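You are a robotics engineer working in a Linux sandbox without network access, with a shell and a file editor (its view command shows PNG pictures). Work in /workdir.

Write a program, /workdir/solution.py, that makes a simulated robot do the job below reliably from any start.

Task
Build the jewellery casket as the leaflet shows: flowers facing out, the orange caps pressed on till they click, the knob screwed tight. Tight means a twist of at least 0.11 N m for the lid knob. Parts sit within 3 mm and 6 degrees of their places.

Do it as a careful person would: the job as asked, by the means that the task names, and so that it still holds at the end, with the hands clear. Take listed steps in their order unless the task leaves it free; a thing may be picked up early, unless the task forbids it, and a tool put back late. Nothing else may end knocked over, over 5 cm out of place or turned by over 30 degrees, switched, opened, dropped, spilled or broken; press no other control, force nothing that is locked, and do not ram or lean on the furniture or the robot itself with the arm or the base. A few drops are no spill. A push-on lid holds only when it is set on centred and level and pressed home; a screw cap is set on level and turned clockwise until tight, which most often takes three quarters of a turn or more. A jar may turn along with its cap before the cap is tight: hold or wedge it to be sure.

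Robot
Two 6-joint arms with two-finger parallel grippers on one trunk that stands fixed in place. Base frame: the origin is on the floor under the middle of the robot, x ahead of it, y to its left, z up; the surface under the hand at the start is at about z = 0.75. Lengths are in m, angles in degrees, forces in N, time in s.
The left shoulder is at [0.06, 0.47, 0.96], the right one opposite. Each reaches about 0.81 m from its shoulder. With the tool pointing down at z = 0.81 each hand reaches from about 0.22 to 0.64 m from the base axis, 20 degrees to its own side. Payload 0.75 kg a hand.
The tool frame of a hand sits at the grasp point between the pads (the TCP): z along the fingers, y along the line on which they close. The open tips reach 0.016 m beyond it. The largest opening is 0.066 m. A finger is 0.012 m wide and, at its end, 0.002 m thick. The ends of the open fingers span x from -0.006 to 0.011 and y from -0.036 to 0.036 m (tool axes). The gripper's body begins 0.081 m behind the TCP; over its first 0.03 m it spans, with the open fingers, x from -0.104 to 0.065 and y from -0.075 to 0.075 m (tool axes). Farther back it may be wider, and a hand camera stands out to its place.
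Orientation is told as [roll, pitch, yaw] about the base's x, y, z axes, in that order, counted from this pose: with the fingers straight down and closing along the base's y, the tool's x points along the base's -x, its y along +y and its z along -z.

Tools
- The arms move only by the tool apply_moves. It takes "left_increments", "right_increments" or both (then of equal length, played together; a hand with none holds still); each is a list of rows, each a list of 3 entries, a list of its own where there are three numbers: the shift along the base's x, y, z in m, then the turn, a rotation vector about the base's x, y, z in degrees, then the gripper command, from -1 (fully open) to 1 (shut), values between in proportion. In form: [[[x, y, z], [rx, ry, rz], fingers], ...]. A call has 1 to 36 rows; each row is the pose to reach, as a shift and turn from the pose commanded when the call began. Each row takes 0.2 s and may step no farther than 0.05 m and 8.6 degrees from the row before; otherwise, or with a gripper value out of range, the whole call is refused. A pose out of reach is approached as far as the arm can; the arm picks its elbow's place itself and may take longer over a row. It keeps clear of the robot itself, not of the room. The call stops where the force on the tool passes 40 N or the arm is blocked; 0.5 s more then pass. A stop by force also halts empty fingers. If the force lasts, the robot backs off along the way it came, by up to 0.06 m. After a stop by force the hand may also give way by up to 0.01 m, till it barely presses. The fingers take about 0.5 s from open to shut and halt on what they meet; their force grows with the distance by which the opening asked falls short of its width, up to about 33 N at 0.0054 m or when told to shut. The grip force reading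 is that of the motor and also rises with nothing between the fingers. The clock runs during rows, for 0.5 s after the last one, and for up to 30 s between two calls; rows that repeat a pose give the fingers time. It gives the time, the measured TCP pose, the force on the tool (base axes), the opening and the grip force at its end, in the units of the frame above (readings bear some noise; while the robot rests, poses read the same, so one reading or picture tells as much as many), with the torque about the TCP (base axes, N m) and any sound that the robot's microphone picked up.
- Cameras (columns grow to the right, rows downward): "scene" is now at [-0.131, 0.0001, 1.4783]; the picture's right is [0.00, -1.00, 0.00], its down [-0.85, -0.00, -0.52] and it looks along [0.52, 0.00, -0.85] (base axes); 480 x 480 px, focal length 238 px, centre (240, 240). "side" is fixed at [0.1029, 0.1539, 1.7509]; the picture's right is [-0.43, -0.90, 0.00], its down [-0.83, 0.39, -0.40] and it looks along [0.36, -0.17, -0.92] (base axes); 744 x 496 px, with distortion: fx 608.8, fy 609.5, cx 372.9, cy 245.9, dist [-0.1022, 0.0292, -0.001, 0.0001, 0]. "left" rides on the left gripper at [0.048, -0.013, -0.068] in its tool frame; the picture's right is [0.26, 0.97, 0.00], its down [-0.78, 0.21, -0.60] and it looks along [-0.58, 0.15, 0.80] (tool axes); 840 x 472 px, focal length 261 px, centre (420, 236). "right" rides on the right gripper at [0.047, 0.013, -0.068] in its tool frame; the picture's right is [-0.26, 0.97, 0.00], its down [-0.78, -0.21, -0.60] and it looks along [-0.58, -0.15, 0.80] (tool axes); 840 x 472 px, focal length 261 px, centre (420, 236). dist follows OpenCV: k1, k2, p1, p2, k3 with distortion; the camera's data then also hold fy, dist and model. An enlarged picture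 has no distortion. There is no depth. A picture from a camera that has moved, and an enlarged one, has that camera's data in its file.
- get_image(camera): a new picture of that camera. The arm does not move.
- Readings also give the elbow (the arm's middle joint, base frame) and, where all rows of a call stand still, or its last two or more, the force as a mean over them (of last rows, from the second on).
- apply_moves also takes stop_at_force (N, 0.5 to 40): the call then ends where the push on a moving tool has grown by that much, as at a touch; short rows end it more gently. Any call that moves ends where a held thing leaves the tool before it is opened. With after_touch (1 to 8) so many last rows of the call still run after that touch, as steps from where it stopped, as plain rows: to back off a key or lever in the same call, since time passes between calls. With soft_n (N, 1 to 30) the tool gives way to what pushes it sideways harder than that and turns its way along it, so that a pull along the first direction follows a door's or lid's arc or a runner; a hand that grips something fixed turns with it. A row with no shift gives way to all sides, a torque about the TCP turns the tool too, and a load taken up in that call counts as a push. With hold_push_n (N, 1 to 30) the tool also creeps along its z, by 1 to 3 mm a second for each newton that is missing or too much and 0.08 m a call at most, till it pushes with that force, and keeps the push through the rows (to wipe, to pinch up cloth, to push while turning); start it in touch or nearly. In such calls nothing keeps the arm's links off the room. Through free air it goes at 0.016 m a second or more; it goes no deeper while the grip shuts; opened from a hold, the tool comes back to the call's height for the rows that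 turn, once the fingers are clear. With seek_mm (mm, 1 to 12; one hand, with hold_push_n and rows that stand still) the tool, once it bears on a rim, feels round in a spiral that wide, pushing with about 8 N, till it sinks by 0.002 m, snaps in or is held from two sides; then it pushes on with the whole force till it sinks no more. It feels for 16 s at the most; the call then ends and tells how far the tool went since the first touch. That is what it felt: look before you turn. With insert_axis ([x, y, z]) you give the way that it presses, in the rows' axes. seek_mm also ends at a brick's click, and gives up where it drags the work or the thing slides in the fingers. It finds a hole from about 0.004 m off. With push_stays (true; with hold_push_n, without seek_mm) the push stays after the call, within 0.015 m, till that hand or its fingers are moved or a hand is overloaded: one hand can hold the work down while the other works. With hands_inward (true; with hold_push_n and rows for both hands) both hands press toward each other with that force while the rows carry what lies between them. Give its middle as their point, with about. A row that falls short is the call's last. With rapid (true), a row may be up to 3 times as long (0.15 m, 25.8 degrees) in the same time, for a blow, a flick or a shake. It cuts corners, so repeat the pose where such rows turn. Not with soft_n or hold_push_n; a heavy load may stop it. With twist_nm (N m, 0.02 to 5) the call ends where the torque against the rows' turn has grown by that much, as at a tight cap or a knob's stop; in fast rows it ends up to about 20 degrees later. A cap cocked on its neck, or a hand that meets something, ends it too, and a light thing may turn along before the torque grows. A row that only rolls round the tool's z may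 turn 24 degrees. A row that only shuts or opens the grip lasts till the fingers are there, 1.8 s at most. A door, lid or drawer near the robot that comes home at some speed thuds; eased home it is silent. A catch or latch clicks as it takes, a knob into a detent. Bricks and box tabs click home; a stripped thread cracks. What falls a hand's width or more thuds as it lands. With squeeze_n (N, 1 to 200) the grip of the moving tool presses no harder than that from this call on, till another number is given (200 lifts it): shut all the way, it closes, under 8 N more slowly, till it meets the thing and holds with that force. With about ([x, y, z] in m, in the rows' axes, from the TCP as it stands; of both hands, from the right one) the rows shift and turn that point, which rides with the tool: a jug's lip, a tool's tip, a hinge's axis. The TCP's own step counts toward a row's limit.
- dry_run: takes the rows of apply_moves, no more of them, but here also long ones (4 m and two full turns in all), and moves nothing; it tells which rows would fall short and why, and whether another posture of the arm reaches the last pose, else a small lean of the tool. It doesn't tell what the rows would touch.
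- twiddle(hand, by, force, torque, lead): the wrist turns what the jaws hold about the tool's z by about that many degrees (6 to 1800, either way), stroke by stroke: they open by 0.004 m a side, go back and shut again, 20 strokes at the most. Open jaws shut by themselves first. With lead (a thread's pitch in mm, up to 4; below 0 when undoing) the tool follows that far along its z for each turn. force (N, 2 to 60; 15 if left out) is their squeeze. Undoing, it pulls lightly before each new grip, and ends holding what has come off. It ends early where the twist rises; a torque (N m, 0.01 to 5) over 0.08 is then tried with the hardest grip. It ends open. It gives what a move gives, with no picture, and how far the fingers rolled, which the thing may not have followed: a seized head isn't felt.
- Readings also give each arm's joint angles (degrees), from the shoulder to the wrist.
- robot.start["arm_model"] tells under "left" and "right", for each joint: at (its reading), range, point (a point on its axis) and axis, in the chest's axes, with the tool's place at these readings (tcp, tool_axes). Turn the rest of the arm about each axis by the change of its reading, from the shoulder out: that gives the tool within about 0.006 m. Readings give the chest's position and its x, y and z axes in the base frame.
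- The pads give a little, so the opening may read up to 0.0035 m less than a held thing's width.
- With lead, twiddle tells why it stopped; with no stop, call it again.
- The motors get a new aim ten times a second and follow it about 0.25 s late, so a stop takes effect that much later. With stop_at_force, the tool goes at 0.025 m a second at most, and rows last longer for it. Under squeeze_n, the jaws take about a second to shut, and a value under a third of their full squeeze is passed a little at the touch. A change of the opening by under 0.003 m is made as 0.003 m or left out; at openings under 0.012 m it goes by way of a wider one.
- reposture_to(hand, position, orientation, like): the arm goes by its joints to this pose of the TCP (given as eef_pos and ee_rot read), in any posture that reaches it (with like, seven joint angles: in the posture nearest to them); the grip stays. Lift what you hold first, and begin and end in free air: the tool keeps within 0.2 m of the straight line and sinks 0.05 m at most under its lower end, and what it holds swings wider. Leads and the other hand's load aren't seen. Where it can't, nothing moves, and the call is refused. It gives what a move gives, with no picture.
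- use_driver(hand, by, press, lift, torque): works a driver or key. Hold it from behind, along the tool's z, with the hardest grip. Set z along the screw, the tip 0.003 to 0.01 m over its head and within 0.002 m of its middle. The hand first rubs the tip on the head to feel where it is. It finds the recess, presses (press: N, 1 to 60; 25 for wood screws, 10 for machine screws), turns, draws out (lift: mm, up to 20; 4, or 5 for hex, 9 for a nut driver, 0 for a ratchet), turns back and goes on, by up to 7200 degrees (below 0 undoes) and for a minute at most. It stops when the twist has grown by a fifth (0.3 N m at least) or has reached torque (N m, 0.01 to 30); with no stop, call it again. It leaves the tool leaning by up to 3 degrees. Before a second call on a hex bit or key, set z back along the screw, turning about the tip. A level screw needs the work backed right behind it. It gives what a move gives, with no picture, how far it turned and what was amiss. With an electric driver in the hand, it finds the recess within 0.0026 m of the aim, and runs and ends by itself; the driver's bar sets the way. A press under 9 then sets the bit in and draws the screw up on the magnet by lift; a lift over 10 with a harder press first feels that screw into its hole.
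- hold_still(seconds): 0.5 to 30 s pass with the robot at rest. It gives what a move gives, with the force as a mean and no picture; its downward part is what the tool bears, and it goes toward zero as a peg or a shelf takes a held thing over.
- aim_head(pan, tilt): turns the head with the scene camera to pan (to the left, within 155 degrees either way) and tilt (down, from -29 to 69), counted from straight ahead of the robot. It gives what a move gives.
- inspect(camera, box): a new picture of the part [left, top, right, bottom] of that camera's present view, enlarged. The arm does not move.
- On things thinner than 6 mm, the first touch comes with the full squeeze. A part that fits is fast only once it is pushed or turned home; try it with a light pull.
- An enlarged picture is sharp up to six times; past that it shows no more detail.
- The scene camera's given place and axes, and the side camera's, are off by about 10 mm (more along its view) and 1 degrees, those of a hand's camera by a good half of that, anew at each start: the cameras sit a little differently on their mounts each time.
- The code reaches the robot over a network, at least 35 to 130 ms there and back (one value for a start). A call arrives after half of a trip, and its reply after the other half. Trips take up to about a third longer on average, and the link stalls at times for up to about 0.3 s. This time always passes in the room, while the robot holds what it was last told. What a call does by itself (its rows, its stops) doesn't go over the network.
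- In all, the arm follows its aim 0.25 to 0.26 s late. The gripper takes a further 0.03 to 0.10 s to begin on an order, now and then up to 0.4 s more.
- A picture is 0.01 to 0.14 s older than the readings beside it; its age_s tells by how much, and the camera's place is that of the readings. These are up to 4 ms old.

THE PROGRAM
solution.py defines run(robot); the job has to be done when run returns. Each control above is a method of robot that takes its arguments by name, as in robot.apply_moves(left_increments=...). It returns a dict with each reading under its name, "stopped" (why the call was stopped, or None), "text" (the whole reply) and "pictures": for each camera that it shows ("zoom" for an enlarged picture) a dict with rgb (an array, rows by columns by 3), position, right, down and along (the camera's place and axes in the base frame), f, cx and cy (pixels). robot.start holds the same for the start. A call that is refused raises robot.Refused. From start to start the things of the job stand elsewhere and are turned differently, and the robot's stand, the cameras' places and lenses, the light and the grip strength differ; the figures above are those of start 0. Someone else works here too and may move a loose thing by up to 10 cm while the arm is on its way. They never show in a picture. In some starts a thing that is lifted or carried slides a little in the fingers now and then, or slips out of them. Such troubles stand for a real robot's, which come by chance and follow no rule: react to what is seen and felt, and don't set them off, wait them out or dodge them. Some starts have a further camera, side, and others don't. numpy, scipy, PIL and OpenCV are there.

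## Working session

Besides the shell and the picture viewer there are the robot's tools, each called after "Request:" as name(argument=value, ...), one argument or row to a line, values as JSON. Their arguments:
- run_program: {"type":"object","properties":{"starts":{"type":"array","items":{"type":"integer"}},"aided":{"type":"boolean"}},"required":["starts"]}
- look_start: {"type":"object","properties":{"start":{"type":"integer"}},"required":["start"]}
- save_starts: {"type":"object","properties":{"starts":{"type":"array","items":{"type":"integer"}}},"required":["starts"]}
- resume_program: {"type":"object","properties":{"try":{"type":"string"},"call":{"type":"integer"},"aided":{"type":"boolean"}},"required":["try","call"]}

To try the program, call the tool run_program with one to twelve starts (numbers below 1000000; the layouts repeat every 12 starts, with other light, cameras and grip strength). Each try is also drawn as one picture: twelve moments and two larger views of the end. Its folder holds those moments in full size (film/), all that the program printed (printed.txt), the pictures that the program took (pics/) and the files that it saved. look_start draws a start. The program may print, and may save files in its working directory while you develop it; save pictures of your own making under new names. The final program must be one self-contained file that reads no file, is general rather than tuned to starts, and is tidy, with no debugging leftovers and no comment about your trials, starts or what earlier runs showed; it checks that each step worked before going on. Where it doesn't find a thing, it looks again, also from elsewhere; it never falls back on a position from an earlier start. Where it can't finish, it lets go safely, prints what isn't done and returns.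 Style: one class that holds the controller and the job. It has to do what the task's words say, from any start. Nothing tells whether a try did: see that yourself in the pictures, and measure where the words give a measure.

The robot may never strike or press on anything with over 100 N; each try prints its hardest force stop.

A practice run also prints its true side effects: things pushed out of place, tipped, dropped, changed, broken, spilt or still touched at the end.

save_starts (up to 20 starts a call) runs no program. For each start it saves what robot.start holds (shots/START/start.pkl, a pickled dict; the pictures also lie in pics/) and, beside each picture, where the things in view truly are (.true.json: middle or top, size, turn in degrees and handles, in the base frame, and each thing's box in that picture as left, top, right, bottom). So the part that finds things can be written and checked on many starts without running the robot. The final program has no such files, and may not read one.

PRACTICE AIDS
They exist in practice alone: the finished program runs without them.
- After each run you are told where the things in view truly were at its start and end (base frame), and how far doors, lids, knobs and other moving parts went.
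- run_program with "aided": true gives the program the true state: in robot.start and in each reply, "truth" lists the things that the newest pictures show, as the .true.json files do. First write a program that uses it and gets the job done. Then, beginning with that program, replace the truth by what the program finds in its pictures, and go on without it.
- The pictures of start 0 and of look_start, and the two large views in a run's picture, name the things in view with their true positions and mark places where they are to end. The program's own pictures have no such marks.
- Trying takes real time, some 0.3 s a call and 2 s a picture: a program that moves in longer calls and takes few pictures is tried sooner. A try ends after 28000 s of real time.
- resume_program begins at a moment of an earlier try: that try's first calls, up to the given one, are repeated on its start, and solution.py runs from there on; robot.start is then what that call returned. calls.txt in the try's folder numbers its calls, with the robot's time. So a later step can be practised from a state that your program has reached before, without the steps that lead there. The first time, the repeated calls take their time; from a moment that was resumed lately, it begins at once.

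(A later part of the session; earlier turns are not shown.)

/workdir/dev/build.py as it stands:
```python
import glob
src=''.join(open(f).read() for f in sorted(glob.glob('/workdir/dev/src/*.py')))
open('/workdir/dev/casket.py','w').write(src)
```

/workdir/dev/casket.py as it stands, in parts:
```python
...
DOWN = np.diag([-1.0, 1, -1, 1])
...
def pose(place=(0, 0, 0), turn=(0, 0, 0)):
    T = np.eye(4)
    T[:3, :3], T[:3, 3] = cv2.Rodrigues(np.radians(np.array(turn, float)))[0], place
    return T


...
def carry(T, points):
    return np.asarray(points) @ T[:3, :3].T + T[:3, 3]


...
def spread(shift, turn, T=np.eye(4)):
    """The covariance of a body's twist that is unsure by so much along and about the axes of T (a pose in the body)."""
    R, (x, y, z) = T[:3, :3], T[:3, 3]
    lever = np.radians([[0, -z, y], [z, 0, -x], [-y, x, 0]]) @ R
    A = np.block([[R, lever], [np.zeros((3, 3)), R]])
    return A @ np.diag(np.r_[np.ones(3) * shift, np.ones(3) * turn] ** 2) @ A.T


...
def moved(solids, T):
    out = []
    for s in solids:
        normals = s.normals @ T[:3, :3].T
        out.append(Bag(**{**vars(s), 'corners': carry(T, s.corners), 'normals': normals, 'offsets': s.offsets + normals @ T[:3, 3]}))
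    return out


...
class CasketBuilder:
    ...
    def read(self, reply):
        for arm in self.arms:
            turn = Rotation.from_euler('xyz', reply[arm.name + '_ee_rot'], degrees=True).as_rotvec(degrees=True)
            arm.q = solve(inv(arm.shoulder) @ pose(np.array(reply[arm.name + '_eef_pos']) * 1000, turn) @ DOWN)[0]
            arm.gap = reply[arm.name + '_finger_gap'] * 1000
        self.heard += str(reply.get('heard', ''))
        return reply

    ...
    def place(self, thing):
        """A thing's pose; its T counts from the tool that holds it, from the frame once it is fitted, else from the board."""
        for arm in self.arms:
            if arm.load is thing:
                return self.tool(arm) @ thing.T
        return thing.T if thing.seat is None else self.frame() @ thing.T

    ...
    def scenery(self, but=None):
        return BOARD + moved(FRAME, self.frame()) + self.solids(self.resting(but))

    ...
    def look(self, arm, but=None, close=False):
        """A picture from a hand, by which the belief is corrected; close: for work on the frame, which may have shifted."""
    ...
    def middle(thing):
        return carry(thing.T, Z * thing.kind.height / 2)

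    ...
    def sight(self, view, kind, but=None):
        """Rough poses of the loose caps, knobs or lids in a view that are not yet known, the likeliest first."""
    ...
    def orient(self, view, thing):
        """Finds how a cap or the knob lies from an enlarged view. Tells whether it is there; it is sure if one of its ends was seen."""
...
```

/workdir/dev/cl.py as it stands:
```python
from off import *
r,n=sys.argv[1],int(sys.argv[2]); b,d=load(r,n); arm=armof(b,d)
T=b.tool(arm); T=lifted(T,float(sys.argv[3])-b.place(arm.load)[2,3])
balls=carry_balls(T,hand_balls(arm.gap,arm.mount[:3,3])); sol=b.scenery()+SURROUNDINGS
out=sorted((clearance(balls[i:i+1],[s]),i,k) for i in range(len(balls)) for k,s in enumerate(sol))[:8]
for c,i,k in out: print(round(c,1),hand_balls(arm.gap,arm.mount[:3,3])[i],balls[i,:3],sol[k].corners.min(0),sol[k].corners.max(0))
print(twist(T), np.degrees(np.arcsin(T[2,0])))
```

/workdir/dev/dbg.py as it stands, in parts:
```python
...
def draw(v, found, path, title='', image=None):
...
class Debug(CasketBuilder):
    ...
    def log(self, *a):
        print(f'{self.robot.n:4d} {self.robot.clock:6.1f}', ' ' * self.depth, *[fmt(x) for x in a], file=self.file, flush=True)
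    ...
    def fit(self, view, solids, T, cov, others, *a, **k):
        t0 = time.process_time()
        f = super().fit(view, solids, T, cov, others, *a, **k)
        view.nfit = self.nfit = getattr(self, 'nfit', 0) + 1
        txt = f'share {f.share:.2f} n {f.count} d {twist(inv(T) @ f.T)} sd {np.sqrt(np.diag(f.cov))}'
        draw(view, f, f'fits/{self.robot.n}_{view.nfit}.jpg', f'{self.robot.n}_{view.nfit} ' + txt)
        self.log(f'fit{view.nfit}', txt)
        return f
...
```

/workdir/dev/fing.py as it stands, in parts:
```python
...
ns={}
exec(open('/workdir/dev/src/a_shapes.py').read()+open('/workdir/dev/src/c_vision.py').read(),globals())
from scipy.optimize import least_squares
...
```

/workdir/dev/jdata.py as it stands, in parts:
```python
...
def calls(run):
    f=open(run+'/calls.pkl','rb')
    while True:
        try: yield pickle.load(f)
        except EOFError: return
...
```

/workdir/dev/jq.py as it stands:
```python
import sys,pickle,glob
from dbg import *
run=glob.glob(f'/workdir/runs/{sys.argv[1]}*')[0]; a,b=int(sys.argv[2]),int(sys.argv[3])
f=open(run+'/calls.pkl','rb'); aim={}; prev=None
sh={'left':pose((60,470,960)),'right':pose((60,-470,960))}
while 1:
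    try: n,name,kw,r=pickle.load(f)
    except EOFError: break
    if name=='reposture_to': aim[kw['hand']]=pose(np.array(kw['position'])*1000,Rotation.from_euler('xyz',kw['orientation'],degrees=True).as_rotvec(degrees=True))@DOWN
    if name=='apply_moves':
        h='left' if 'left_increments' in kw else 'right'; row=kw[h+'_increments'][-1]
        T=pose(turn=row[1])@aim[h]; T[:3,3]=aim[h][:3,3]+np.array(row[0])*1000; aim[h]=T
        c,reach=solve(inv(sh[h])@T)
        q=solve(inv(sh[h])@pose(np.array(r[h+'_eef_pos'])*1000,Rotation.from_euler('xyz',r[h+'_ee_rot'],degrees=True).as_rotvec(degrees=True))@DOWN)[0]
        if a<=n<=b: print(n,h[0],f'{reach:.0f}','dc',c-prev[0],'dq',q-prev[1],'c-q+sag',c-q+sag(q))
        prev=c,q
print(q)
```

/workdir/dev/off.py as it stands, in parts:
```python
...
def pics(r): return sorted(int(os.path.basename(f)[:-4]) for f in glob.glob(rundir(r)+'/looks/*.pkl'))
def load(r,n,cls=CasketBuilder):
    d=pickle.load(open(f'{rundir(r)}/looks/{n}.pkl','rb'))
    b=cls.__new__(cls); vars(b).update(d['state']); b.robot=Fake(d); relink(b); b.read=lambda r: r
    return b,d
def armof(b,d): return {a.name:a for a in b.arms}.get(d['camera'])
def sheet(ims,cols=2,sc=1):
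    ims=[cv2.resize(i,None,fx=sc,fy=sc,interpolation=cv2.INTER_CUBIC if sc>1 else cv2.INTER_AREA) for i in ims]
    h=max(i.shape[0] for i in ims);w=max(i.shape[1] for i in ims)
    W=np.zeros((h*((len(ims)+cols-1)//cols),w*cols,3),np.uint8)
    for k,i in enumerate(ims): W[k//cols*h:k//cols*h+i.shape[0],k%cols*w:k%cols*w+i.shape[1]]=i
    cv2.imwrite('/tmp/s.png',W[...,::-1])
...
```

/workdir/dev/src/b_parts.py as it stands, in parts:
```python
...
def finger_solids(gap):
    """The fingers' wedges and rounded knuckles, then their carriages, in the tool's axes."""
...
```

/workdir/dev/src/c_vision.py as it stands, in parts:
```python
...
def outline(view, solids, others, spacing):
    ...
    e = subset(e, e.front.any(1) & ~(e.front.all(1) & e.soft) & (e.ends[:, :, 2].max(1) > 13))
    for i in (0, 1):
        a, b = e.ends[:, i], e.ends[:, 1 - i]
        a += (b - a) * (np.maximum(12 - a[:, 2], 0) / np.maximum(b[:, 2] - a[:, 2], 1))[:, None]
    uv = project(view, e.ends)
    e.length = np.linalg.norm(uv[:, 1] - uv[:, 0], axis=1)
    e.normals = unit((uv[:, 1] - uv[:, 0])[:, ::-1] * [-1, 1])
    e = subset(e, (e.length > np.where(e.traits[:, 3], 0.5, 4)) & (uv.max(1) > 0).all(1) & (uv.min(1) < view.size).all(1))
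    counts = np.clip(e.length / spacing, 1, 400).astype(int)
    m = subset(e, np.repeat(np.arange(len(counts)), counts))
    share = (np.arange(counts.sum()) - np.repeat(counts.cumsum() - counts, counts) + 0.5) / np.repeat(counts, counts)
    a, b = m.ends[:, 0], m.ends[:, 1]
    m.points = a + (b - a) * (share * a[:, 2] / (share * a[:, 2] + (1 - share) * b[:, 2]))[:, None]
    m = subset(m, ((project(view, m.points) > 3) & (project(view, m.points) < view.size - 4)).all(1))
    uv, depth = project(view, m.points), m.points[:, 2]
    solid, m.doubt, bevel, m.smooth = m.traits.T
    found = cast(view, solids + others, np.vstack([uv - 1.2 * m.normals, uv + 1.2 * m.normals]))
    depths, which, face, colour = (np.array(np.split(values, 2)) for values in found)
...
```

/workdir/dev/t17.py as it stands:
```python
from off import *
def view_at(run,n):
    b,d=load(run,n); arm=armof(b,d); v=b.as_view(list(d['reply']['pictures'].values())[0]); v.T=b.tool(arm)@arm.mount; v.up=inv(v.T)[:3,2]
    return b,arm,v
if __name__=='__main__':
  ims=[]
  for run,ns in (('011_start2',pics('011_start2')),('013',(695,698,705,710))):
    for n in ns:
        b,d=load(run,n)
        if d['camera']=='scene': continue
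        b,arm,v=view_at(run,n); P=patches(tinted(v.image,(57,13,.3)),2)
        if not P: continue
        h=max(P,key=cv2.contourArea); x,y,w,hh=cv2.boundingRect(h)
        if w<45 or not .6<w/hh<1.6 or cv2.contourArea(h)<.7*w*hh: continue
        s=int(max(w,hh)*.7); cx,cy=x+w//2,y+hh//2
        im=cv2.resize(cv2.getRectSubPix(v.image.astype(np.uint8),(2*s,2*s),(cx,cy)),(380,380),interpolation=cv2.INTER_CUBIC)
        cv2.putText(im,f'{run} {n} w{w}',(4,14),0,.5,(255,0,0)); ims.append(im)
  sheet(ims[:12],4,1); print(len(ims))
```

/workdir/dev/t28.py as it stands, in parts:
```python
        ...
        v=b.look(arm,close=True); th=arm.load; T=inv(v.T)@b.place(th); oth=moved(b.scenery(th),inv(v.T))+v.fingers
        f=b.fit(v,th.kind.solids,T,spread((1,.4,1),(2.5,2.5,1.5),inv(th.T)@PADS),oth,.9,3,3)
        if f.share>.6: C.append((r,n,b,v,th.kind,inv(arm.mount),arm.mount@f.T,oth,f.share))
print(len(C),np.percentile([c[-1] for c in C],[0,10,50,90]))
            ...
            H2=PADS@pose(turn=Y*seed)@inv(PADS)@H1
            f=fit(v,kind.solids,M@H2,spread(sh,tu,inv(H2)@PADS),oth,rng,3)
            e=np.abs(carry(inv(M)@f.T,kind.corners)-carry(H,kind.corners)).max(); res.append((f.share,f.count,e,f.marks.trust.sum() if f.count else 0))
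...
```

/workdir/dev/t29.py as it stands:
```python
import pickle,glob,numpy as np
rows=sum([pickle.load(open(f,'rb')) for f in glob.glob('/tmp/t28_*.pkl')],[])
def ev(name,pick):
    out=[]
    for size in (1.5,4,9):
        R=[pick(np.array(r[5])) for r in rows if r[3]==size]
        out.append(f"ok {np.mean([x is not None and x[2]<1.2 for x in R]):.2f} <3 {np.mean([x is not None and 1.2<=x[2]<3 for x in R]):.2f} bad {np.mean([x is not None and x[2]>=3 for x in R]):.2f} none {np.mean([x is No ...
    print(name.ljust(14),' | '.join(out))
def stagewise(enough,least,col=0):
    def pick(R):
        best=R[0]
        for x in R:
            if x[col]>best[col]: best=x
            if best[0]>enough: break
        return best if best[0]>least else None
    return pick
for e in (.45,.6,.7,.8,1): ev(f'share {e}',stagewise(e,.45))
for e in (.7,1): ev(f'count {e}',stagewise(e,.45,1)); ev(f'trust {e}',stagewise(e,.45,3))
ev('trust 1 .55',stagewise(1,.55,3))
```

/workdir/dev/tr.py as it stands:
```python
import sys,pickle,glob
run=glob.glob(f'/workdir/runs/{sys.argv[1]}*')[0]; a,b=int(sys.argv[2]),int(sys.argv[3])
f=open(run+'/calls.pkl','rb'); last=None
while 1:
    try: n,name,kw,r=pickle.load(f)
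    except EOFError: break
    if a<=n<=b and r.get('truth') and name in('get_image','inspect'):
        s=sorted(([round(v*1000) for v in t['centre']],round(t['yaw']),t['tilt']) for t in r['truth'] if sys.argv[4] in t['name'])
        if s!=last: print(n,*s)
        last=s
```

```bash
cd /workdir/dev; python3 - <<'E'
s=open('src/c_vision.py').read()
s=s.replace('''    counts = np.clip(e.length / spacing, 1, 400).astype(int)
''','''    counts = np.clip(e.length / spacing if spacing else 2.5 * e.length ** 0.3, 1, 400).astype(int)
''')
open('src/c_vision.py','w').write(s)
E
python3 build.py; sed -i 's/oth,rng,3)/oth,rng,0)/; s/oth,.9,3,3)/oth,.9,4,0)/; s/f.share>.6/f.share>.55/' t28.py; time (python3 t28.py 020_start12,020_start21 & python3 t28.py 020_start13,020_start14; wait); python3 t29.py
```

```text
29 [0.58 0.67 0.81 0.85]
38 [0.61 0.65 0.78 0.92]
share 0.45     ok 0.84 <3 0.13 bad 0.03 none 0.00 | ok 0.40 <3 0.33 bad 0.27 none 0.00 | ok 0.28 <3 0.07 bad 0.64 none 0.00
share 0.6      ok 0.84 <3 0.13 bad 0.03 none 0.00 | ok 0.42 <3 0.34 bad 0.24 none 0.00 | ok 0.40 <3 0.15 bad 0.45 none 0.00
share 0.7      ok 0.85 <3 0.12 bad 0.03 none 0.00 | ok 0.45 <3 0.34 bad 0.21 none 0.00 | ok 0.52 <3 0.21 bad 0.27 none 0.00
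share 0.8      ok 0.84 <3 0.09 bad 0.07 none 0.00 | ok 0.52 <3 0.30 bad 0.18 none 0.00 | ok 0.55 <3 0.19 bad 0.25 none 0.00
share 1        ok 0.79 <3 0.12 bad 0.09 none 0.00 | ok 0.55 <3 0.30 bad 0.15 none 0.00 | ok 0.57 <3 0.21 bad 0.22 none 0.00
count 0.7      ok 0.85 <3 0.12 bad 0.03 none 0.00 | ok 0.45 <3 0.37 bad 0.18 none 0.00 | ok 0.52 <3 0.21 bad 0.27 none 0.00
trust 0.7      ok 0.85 <3 0.12 bad 0.03 none 0.00 | ok 0.46 <3 0.36 bad 0.18 none 0.00 | ok 0.54 <3 0.21 bad 0.25 none 0.00
count 1        ok 0.82 <3 0.09 bad 0.09 none 0.00 | ok 0.54 <3 0.31 bad 0.15 none 0.00 | ok 0.55 <3 0.21 bad 0.24 none 0.00
trust 1        ok 0.81 <3 0.09 bad 0.10 none 0.00 | ok 0.61 <3 0.27 bad 0.12 none 0.00 | ok 0.57 <3 0.22 bad 0.21 none 0.00
trust 1 .55    ok 0.81 <3 0.09 bad 0.09 none 0.01 | ok 0.61 <3 0.25 bad 0.12 none 0.01 | ok 0.57 <3 0.22 bad 0.19 none 0.01
real	0m37.524s
user	1m3.636s
sys	0m2.394s
```

```bash
cd /workdir/dev; cat > t30.py <<'E'
from off import *
rows=sum([pickle.load(open(f,'rb')) for f in sorted(glob.glob('/tmp/t28_*.pkl'))],[]); rng=np.random.default_rng(0)
bad={}
for r in rows:
    R=np.array(r[5]); 
    if R[R[:,0].argmax(),2]>2: bad[r[:3]]=bad.get(r[:3],0)+1
L=[k for k,c in bad.items() if c>=2]; print(L); ims=[]
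for r,n,_ in L[:14]:
    b,d=load(r,n); arm=armof(b,d); v=b.look(arm,close=True); th=arm.load; T=inv(v.T)@b.place(th); oth=moved(b.scenery(th),inv(v.T))+v.fingers
    f=b.fit(v,th.kind.solids,T,spread((1,.4,1),(2.5,2.5,1.5),inv(th.T)@PADS),oth,.9,4,0)
    im=draw(v,f,None)[0:400,330:520].copy(); cv2.putText(im,f'{r[9:]} {n}',(4,390),0,.5,(255,255,0)); ims.append(im)
sheet(ims,7,1.3)
E
python3 t30.py
```

```text
[('020_start12', 52, 'long panel'), ('020_start12', 60, 'long panel'), ('020_start12', 167, 'short panel'), ('020_start12', 226, 'short panel'), ('020_start21', 119, 'long panel'), ('020_start13', 34, 'long panel'), ('020_start13', 191, 'short panel'), ('020_start13', 305, 'short divider'), ('020_start14', 356, 'short divider'), ('020_start14', 379, 'short divider'), ('020_start14', 401, 'short divider'), ('020_start14', 408, 'short divider')]
```

View /tmp/s.png

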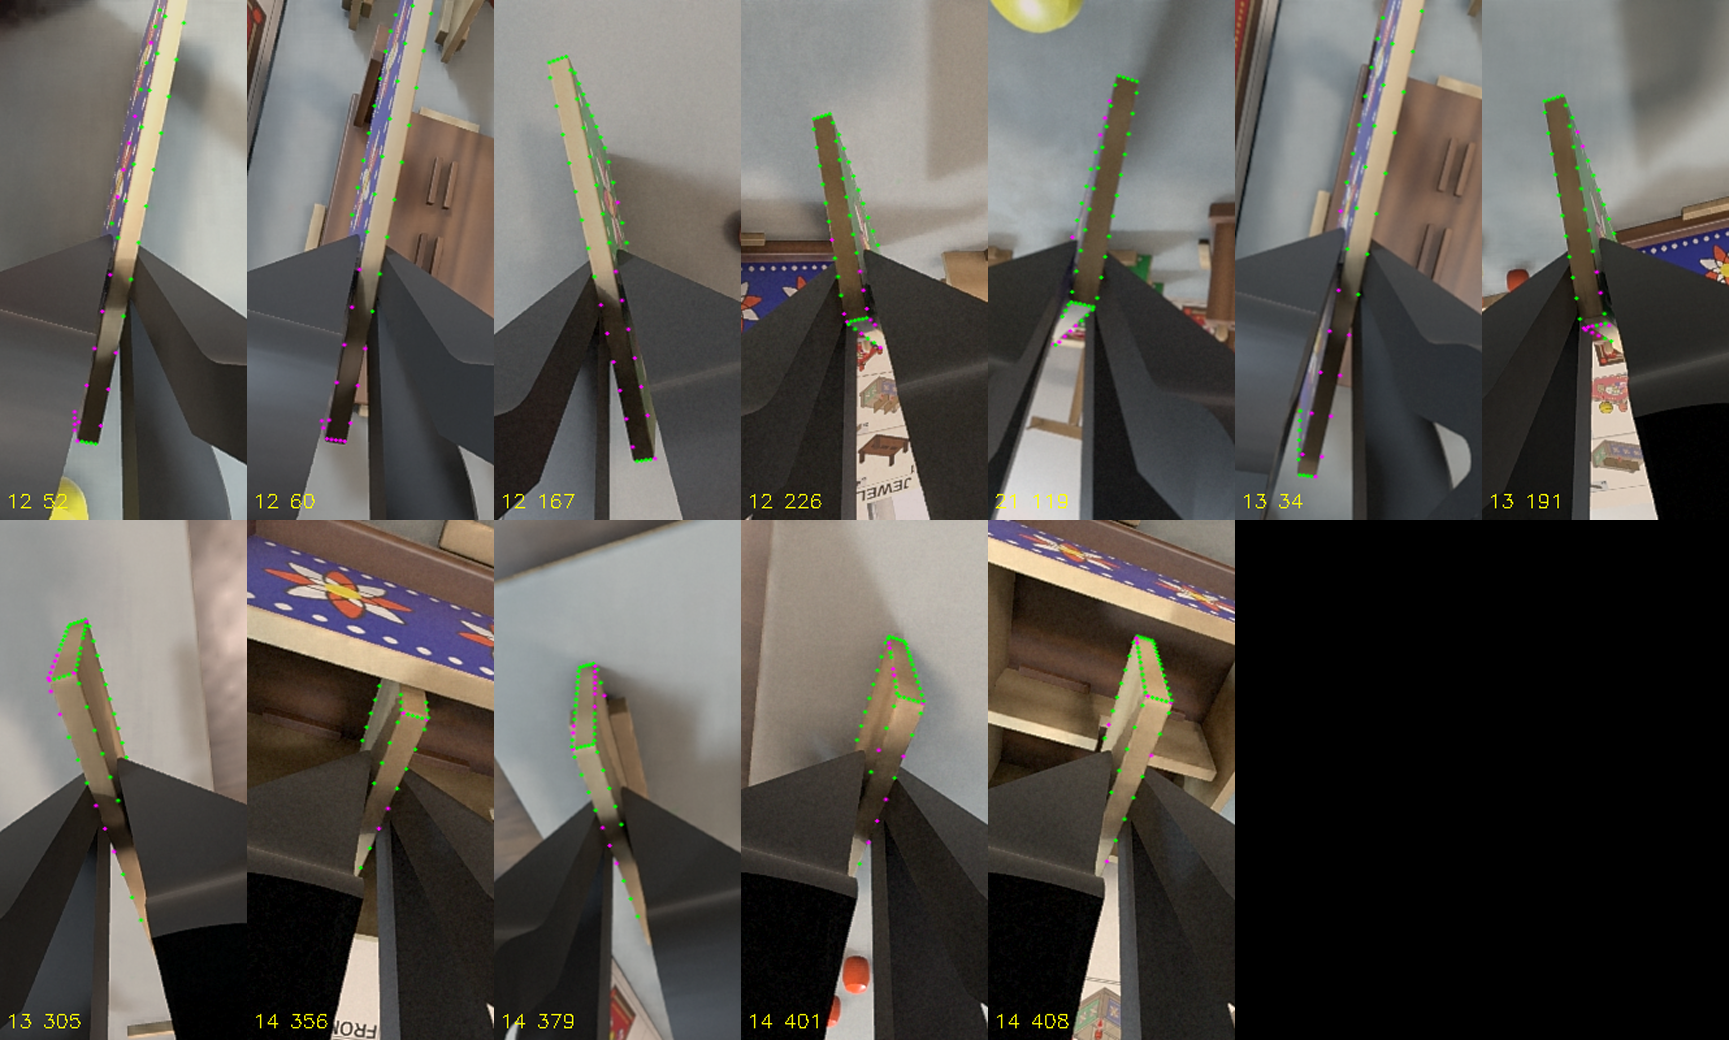

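```bash
cd /workdir/dev; cat > t31.py <<'E'
import sys,pickle,glob,re
from dbg import *
for run in sorted(glob.glob('/workdir/runs/020*')):
    L=open(run+'/log.txt').read().split('\n'); ns=[]; on=False
    for l in L:
        if '> set_down' in l: on=True
        if on and '> release' in l: ns.append(int(l.split()[0])); on=False
    C={}; f=open(run+'/calls.pkl','rb')
    try:
        while 1: n,name,kw,r=pickle.load(f); C[n]=(name,kw,r)
    except EOFError: pass
    for n in ns:
        h='left' if 'left_increments' in C[n+1][1] else 'right'
        P=[pose(np.array(C[k][2][h+'_eef_pos'])*1000,Rotation.from_euler('xyz',C[k][2][h+'_ee_rot'],degrees=True).as_rotvec(degrees=True))@DOWN for k in (n-2,n-1,n,n+1,n+2)]
        y=P[2][:3,1]; tip=[carry(T,(3,0,12)) for T in P]
        print(run[-7:],n,h[0],'side',np.array([(t-tip[2])@y for t in tip]),'z',np.array([(t-tip[2])[2] for t in tip[:4]]),'F',np.array([np.array(C[n][2][h+'_ft_force'])@y,C[n][2][h+'_ft_force'][2]]).round(1))
E
python3 t31.py
```

```text
start12 39 l side [-0.04 -1.14  0.    0.24 -0.18] z [3.1  0.41 0.   0.01] F [-1.6  6.7]
start12 154 r side [ 0.34  0.11  0.   -0.22 -0.35] z [ 1.4  0.1  0.  -0.1] F [-2.1 -0.3]
start12 230 r side [-0.38 -0.17  0.   -0.05 -0.37] z [ 1.09 -0.01  0.    0.31] F [-4.3  5.3]
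start12 369 r side [ 1.48  0.49  0.   -0.1  -0.85] z [3.01 0.71 0.   0.19] F [2.4 4.1]
start12 395 l side [ 0.13 -0.94  0.   -0.29 -1.43] z [ 2.2  0.1  0.  -0.1] F [-0.   1.9]
start12 425 l side [-0.27  1.37  0.    0.8  -0.24] z [ 1.98  0.38  0.   -0.01] F [ 1.6 -3.2]
start12 457 l side [ 0.29 -0.08  0.   -0.16 -0.8 ] z [ 0.8  0.   0.  -0.1] F [-0.4  0.3]
start13 128 r side [ 0.79  0.75  0.    0.78 -3.4 ] z [ 2.3  -0.2   0.   -0.89] F [6.1 2.7]
start13 195 r side [-0.32 -0.13  0.   -0.2  -0.53] z [ 2.27  0.6   0.   -2.04] F [-0.4  4.7]
start13 310 r side [-0.12  0.42  0.   -0.44 -2.86] z [ 2.9  0.5  0.  -0. ] F [3.1 1.6]
start13 364 l side [-2.26 -2.19  0.    0.63 -7.84] z [ 0.51 -0.88  0.   -0.01] F [-4.5 -2. ]
start13 395 l side [-0.27 -0.54  0.    0.43 -3.83] z [ 2.21 -0.2   0.   -1.1 ] F [ 0.9 -0.6]
start13 423 l side [ 0.47 -1.23  0.    0.07  0.38] z [-0.03 -0.13  0.   -0.01] F [-8.9 -1.8]
start14 123 r side [ 0.62 -0.1   0.    0.1  -0.82] z [1.1 0.1 0.  0. ] F [-1.9  0.4]
start14 188 r side [ 1.62  1.99  0.   -0.29 -1.78] z [ 4.14  0.92  0.   -0.52] F [-0.7  1.6]
start14 311 r side [-0.28 -0.75  0.    0.78 -0.78] z [ 4.01  2.1   0.   -1.  ] F [-1.8  2.2]
start14 387 r side [-0.2  -0.5   0.   -0.45 -1.97] z [ 4.5  2.8  0.  -0.1] F [3.7 0.1]
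start21 35 l side [-0.65 -1.28  0.    0.11  0.63] z [ 2.52  0.52  0.   -0.4 ] F [-0.5  2.4]
start21 83 r side [-0.28  0.72  0.    0.47  4.35] z [6.6  0.7  0.   0.64] F [7.4 4.7]
start21 122 l side [ 0.08 -0.17  0.   -0.11  0.38] z [ 4.28  0.48  0.   -0.  ] F [5.  3.4]
start21 178 r side [-0.37  0.06  0.   -0.01  2.96] z [ 2.57  0.89  0.   -1.2 ] F [-8.3  3.5]
```

```bash
cd /workdir/dev
cat > t32.py <<'E'
from t17 import *
ims=[]
for r,ns in (('011_start9',(21,22,27,28,34,35,36,48,49,50)),('020_start14',(629,670,674,679,692,696,701,711,720)),('011_start2',pics('011_start2'))):
  for n in ns:
    if n not in pics(r): continue
    b,d=load(r,n)
    if d['region'] is None or d['camera']=='scene': continue
    b,arm,v=view_at(r,n); v.gain=1; v.hand=moved(finger_solids(arm.gap),inv(arm.mount)); b.things=[t for t in b.things if t.kind.style!='barrel']
    for kind in (KINDS['cap'],KINDS['knob']):
        P=b.sight(v,kind)
        if not P: continue
        th=Bag(kind=kind,T=P[0],seat=None,sure=False); b.things.append(th); t0=time.time(); ok=b.orient(v,th)
        f=b.fit(v,kind.solids,inv(v.T)@th.T,spread(.1,.1),v.hand,tries=1,spacing=4)
        print(r,n,kind.name,ok,th.sure,th.T[:3,2],b.middle(th).round(),round(f.share,2),round(time.time()-t0,1)); ims.append(draw(v,f,None)[60:420,240:600])
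sheet(ims[:18],6,.7)
E
python3 t32.py
```

```text
011_start9 22 cap False False [0. 0. 1.] [-119. -402.    0.] 0.07 2.4
011_start9 28 cap True True [-0.48 -0.14 -0.87] [-121. -401.   -1.] 0.19 2.5
011_start9 35 cap False False [0. 0. 1.] [-139.  303.    8.] 0.03 0.8
011_start9 35 knob False False [0. 0. 1.] [-101.  305.   10.] 0.08 1.0
011_start9 36 cap False False [0. 0. 1.] [-139.  303.    8.] 0.0 2.1
011_start9 49 cap False False [0. 0. 1.] [-133.  305.    8.] 0.01 0.8
011_start9 50 cap False False [0. 0. 1.] [-133.  305.    8.] 0.04 2.3
020_start14 629 knob False False [0. 0. 1.] [ 160. -351.    2.] 0.04 2.0
020_start14 670 knob True True [-0.8   0.6   0.08] [ 156. -347.    3.] 0.51 2.1
020_start14 674 knob False False [0. 0. 1.] [ 159. -349.    2.] 0.14 1.9
020_start14 679 knob False False [0. 0. 1.] [ 159. -341.    2.] 0.02 1.7
020_start14 692 knob True True [-0.05  0.07 -1.  ] [ 154. -347.    2.] 0.3 1.9
020_start14 696 knob True True [ 0.5  -0.49  0.71] [ 154. -345.    2.] 0.63 1.2
020_start14 701 knob True True [ 0.82 -0.24  0.52] [ 153. -344.    2.] 0.54 1.3
020_start14 711 knob True True [ 0.02 -0.06 -1.  ] [ 153. -346.    4.] 0.57 1.3
020_start14 720 knob True True [-0.79  0.59  0.16] [ 154. -347.    3.] 0.51 1.9
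011_start2 21 knob True True [-0.4   0.15  0.91] [ 153. -345.    2.] 0.5 2.8
011_start2 28 cap False False [0. 0. 1.] [-129.  227.    8.] 0.0 0.8
011_start2 28 knob False False [0. 0. 1.] [-124.  182.   10.] 0.05 1.2
011_start2 29 cap False False [0. 0. 1.] [-129.  227.    8.] 0.07 1.7
011_start2 35 cap False False [0. 0. 1.] [-132.  287.    8.] 0.07 0.7
011_start2 35 knob False False [0. 0. 1.] [-126.  182.   10.] 0.03 1.3
011_start2 36 cap False False [0. 0. 1.] [-131.  226.    8.] 0.07 1.7
011_start2 42 cap False False [0. 0. 1.] [-128.  197.    8.] 0.04 0.7
011_start2 42 knob False False [0. 0. 1.] [-123.  261.   10.] 0.05 1.3
011_start2 43 cap False False [0. 0. 1.] [-128.  196.    8.] 0.02 1.8
011_start2 50 cap True True [0. 0. 1.] [ -99. -155.    8.] 0.98 0.1
011_start2 56 cap True True [0. 0. 1.] [ -99. -154.    8.] 0.98 0.1
```

View /tmp/s.png

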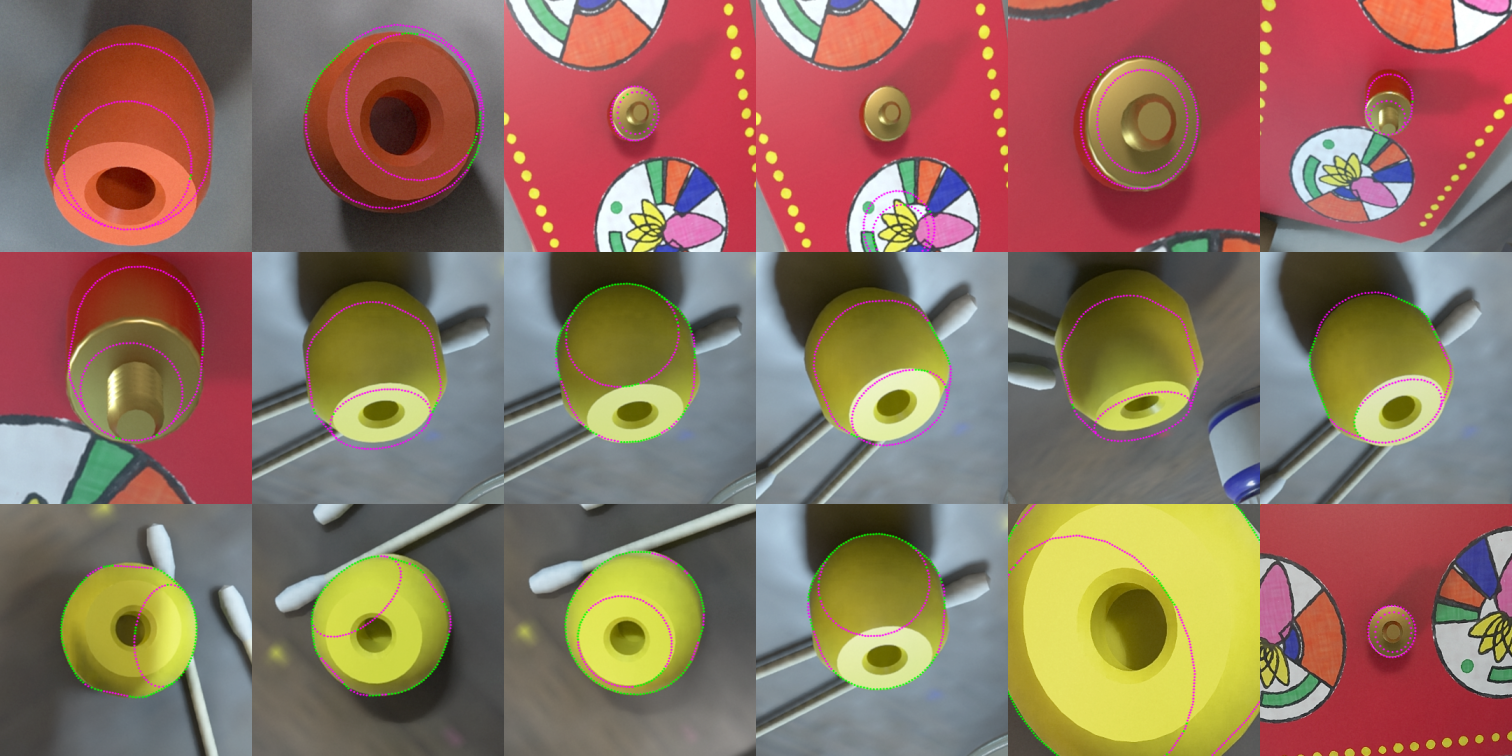

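```bash
cd /workdir; wc -l dev/src/*.py
```

```text
  129 dev/src/a_shapes.py
  198 dev/src/b_parts.py
  221 dev/src/c_vision.py
 1001 dev/src/d_job.py
 1549 total
```

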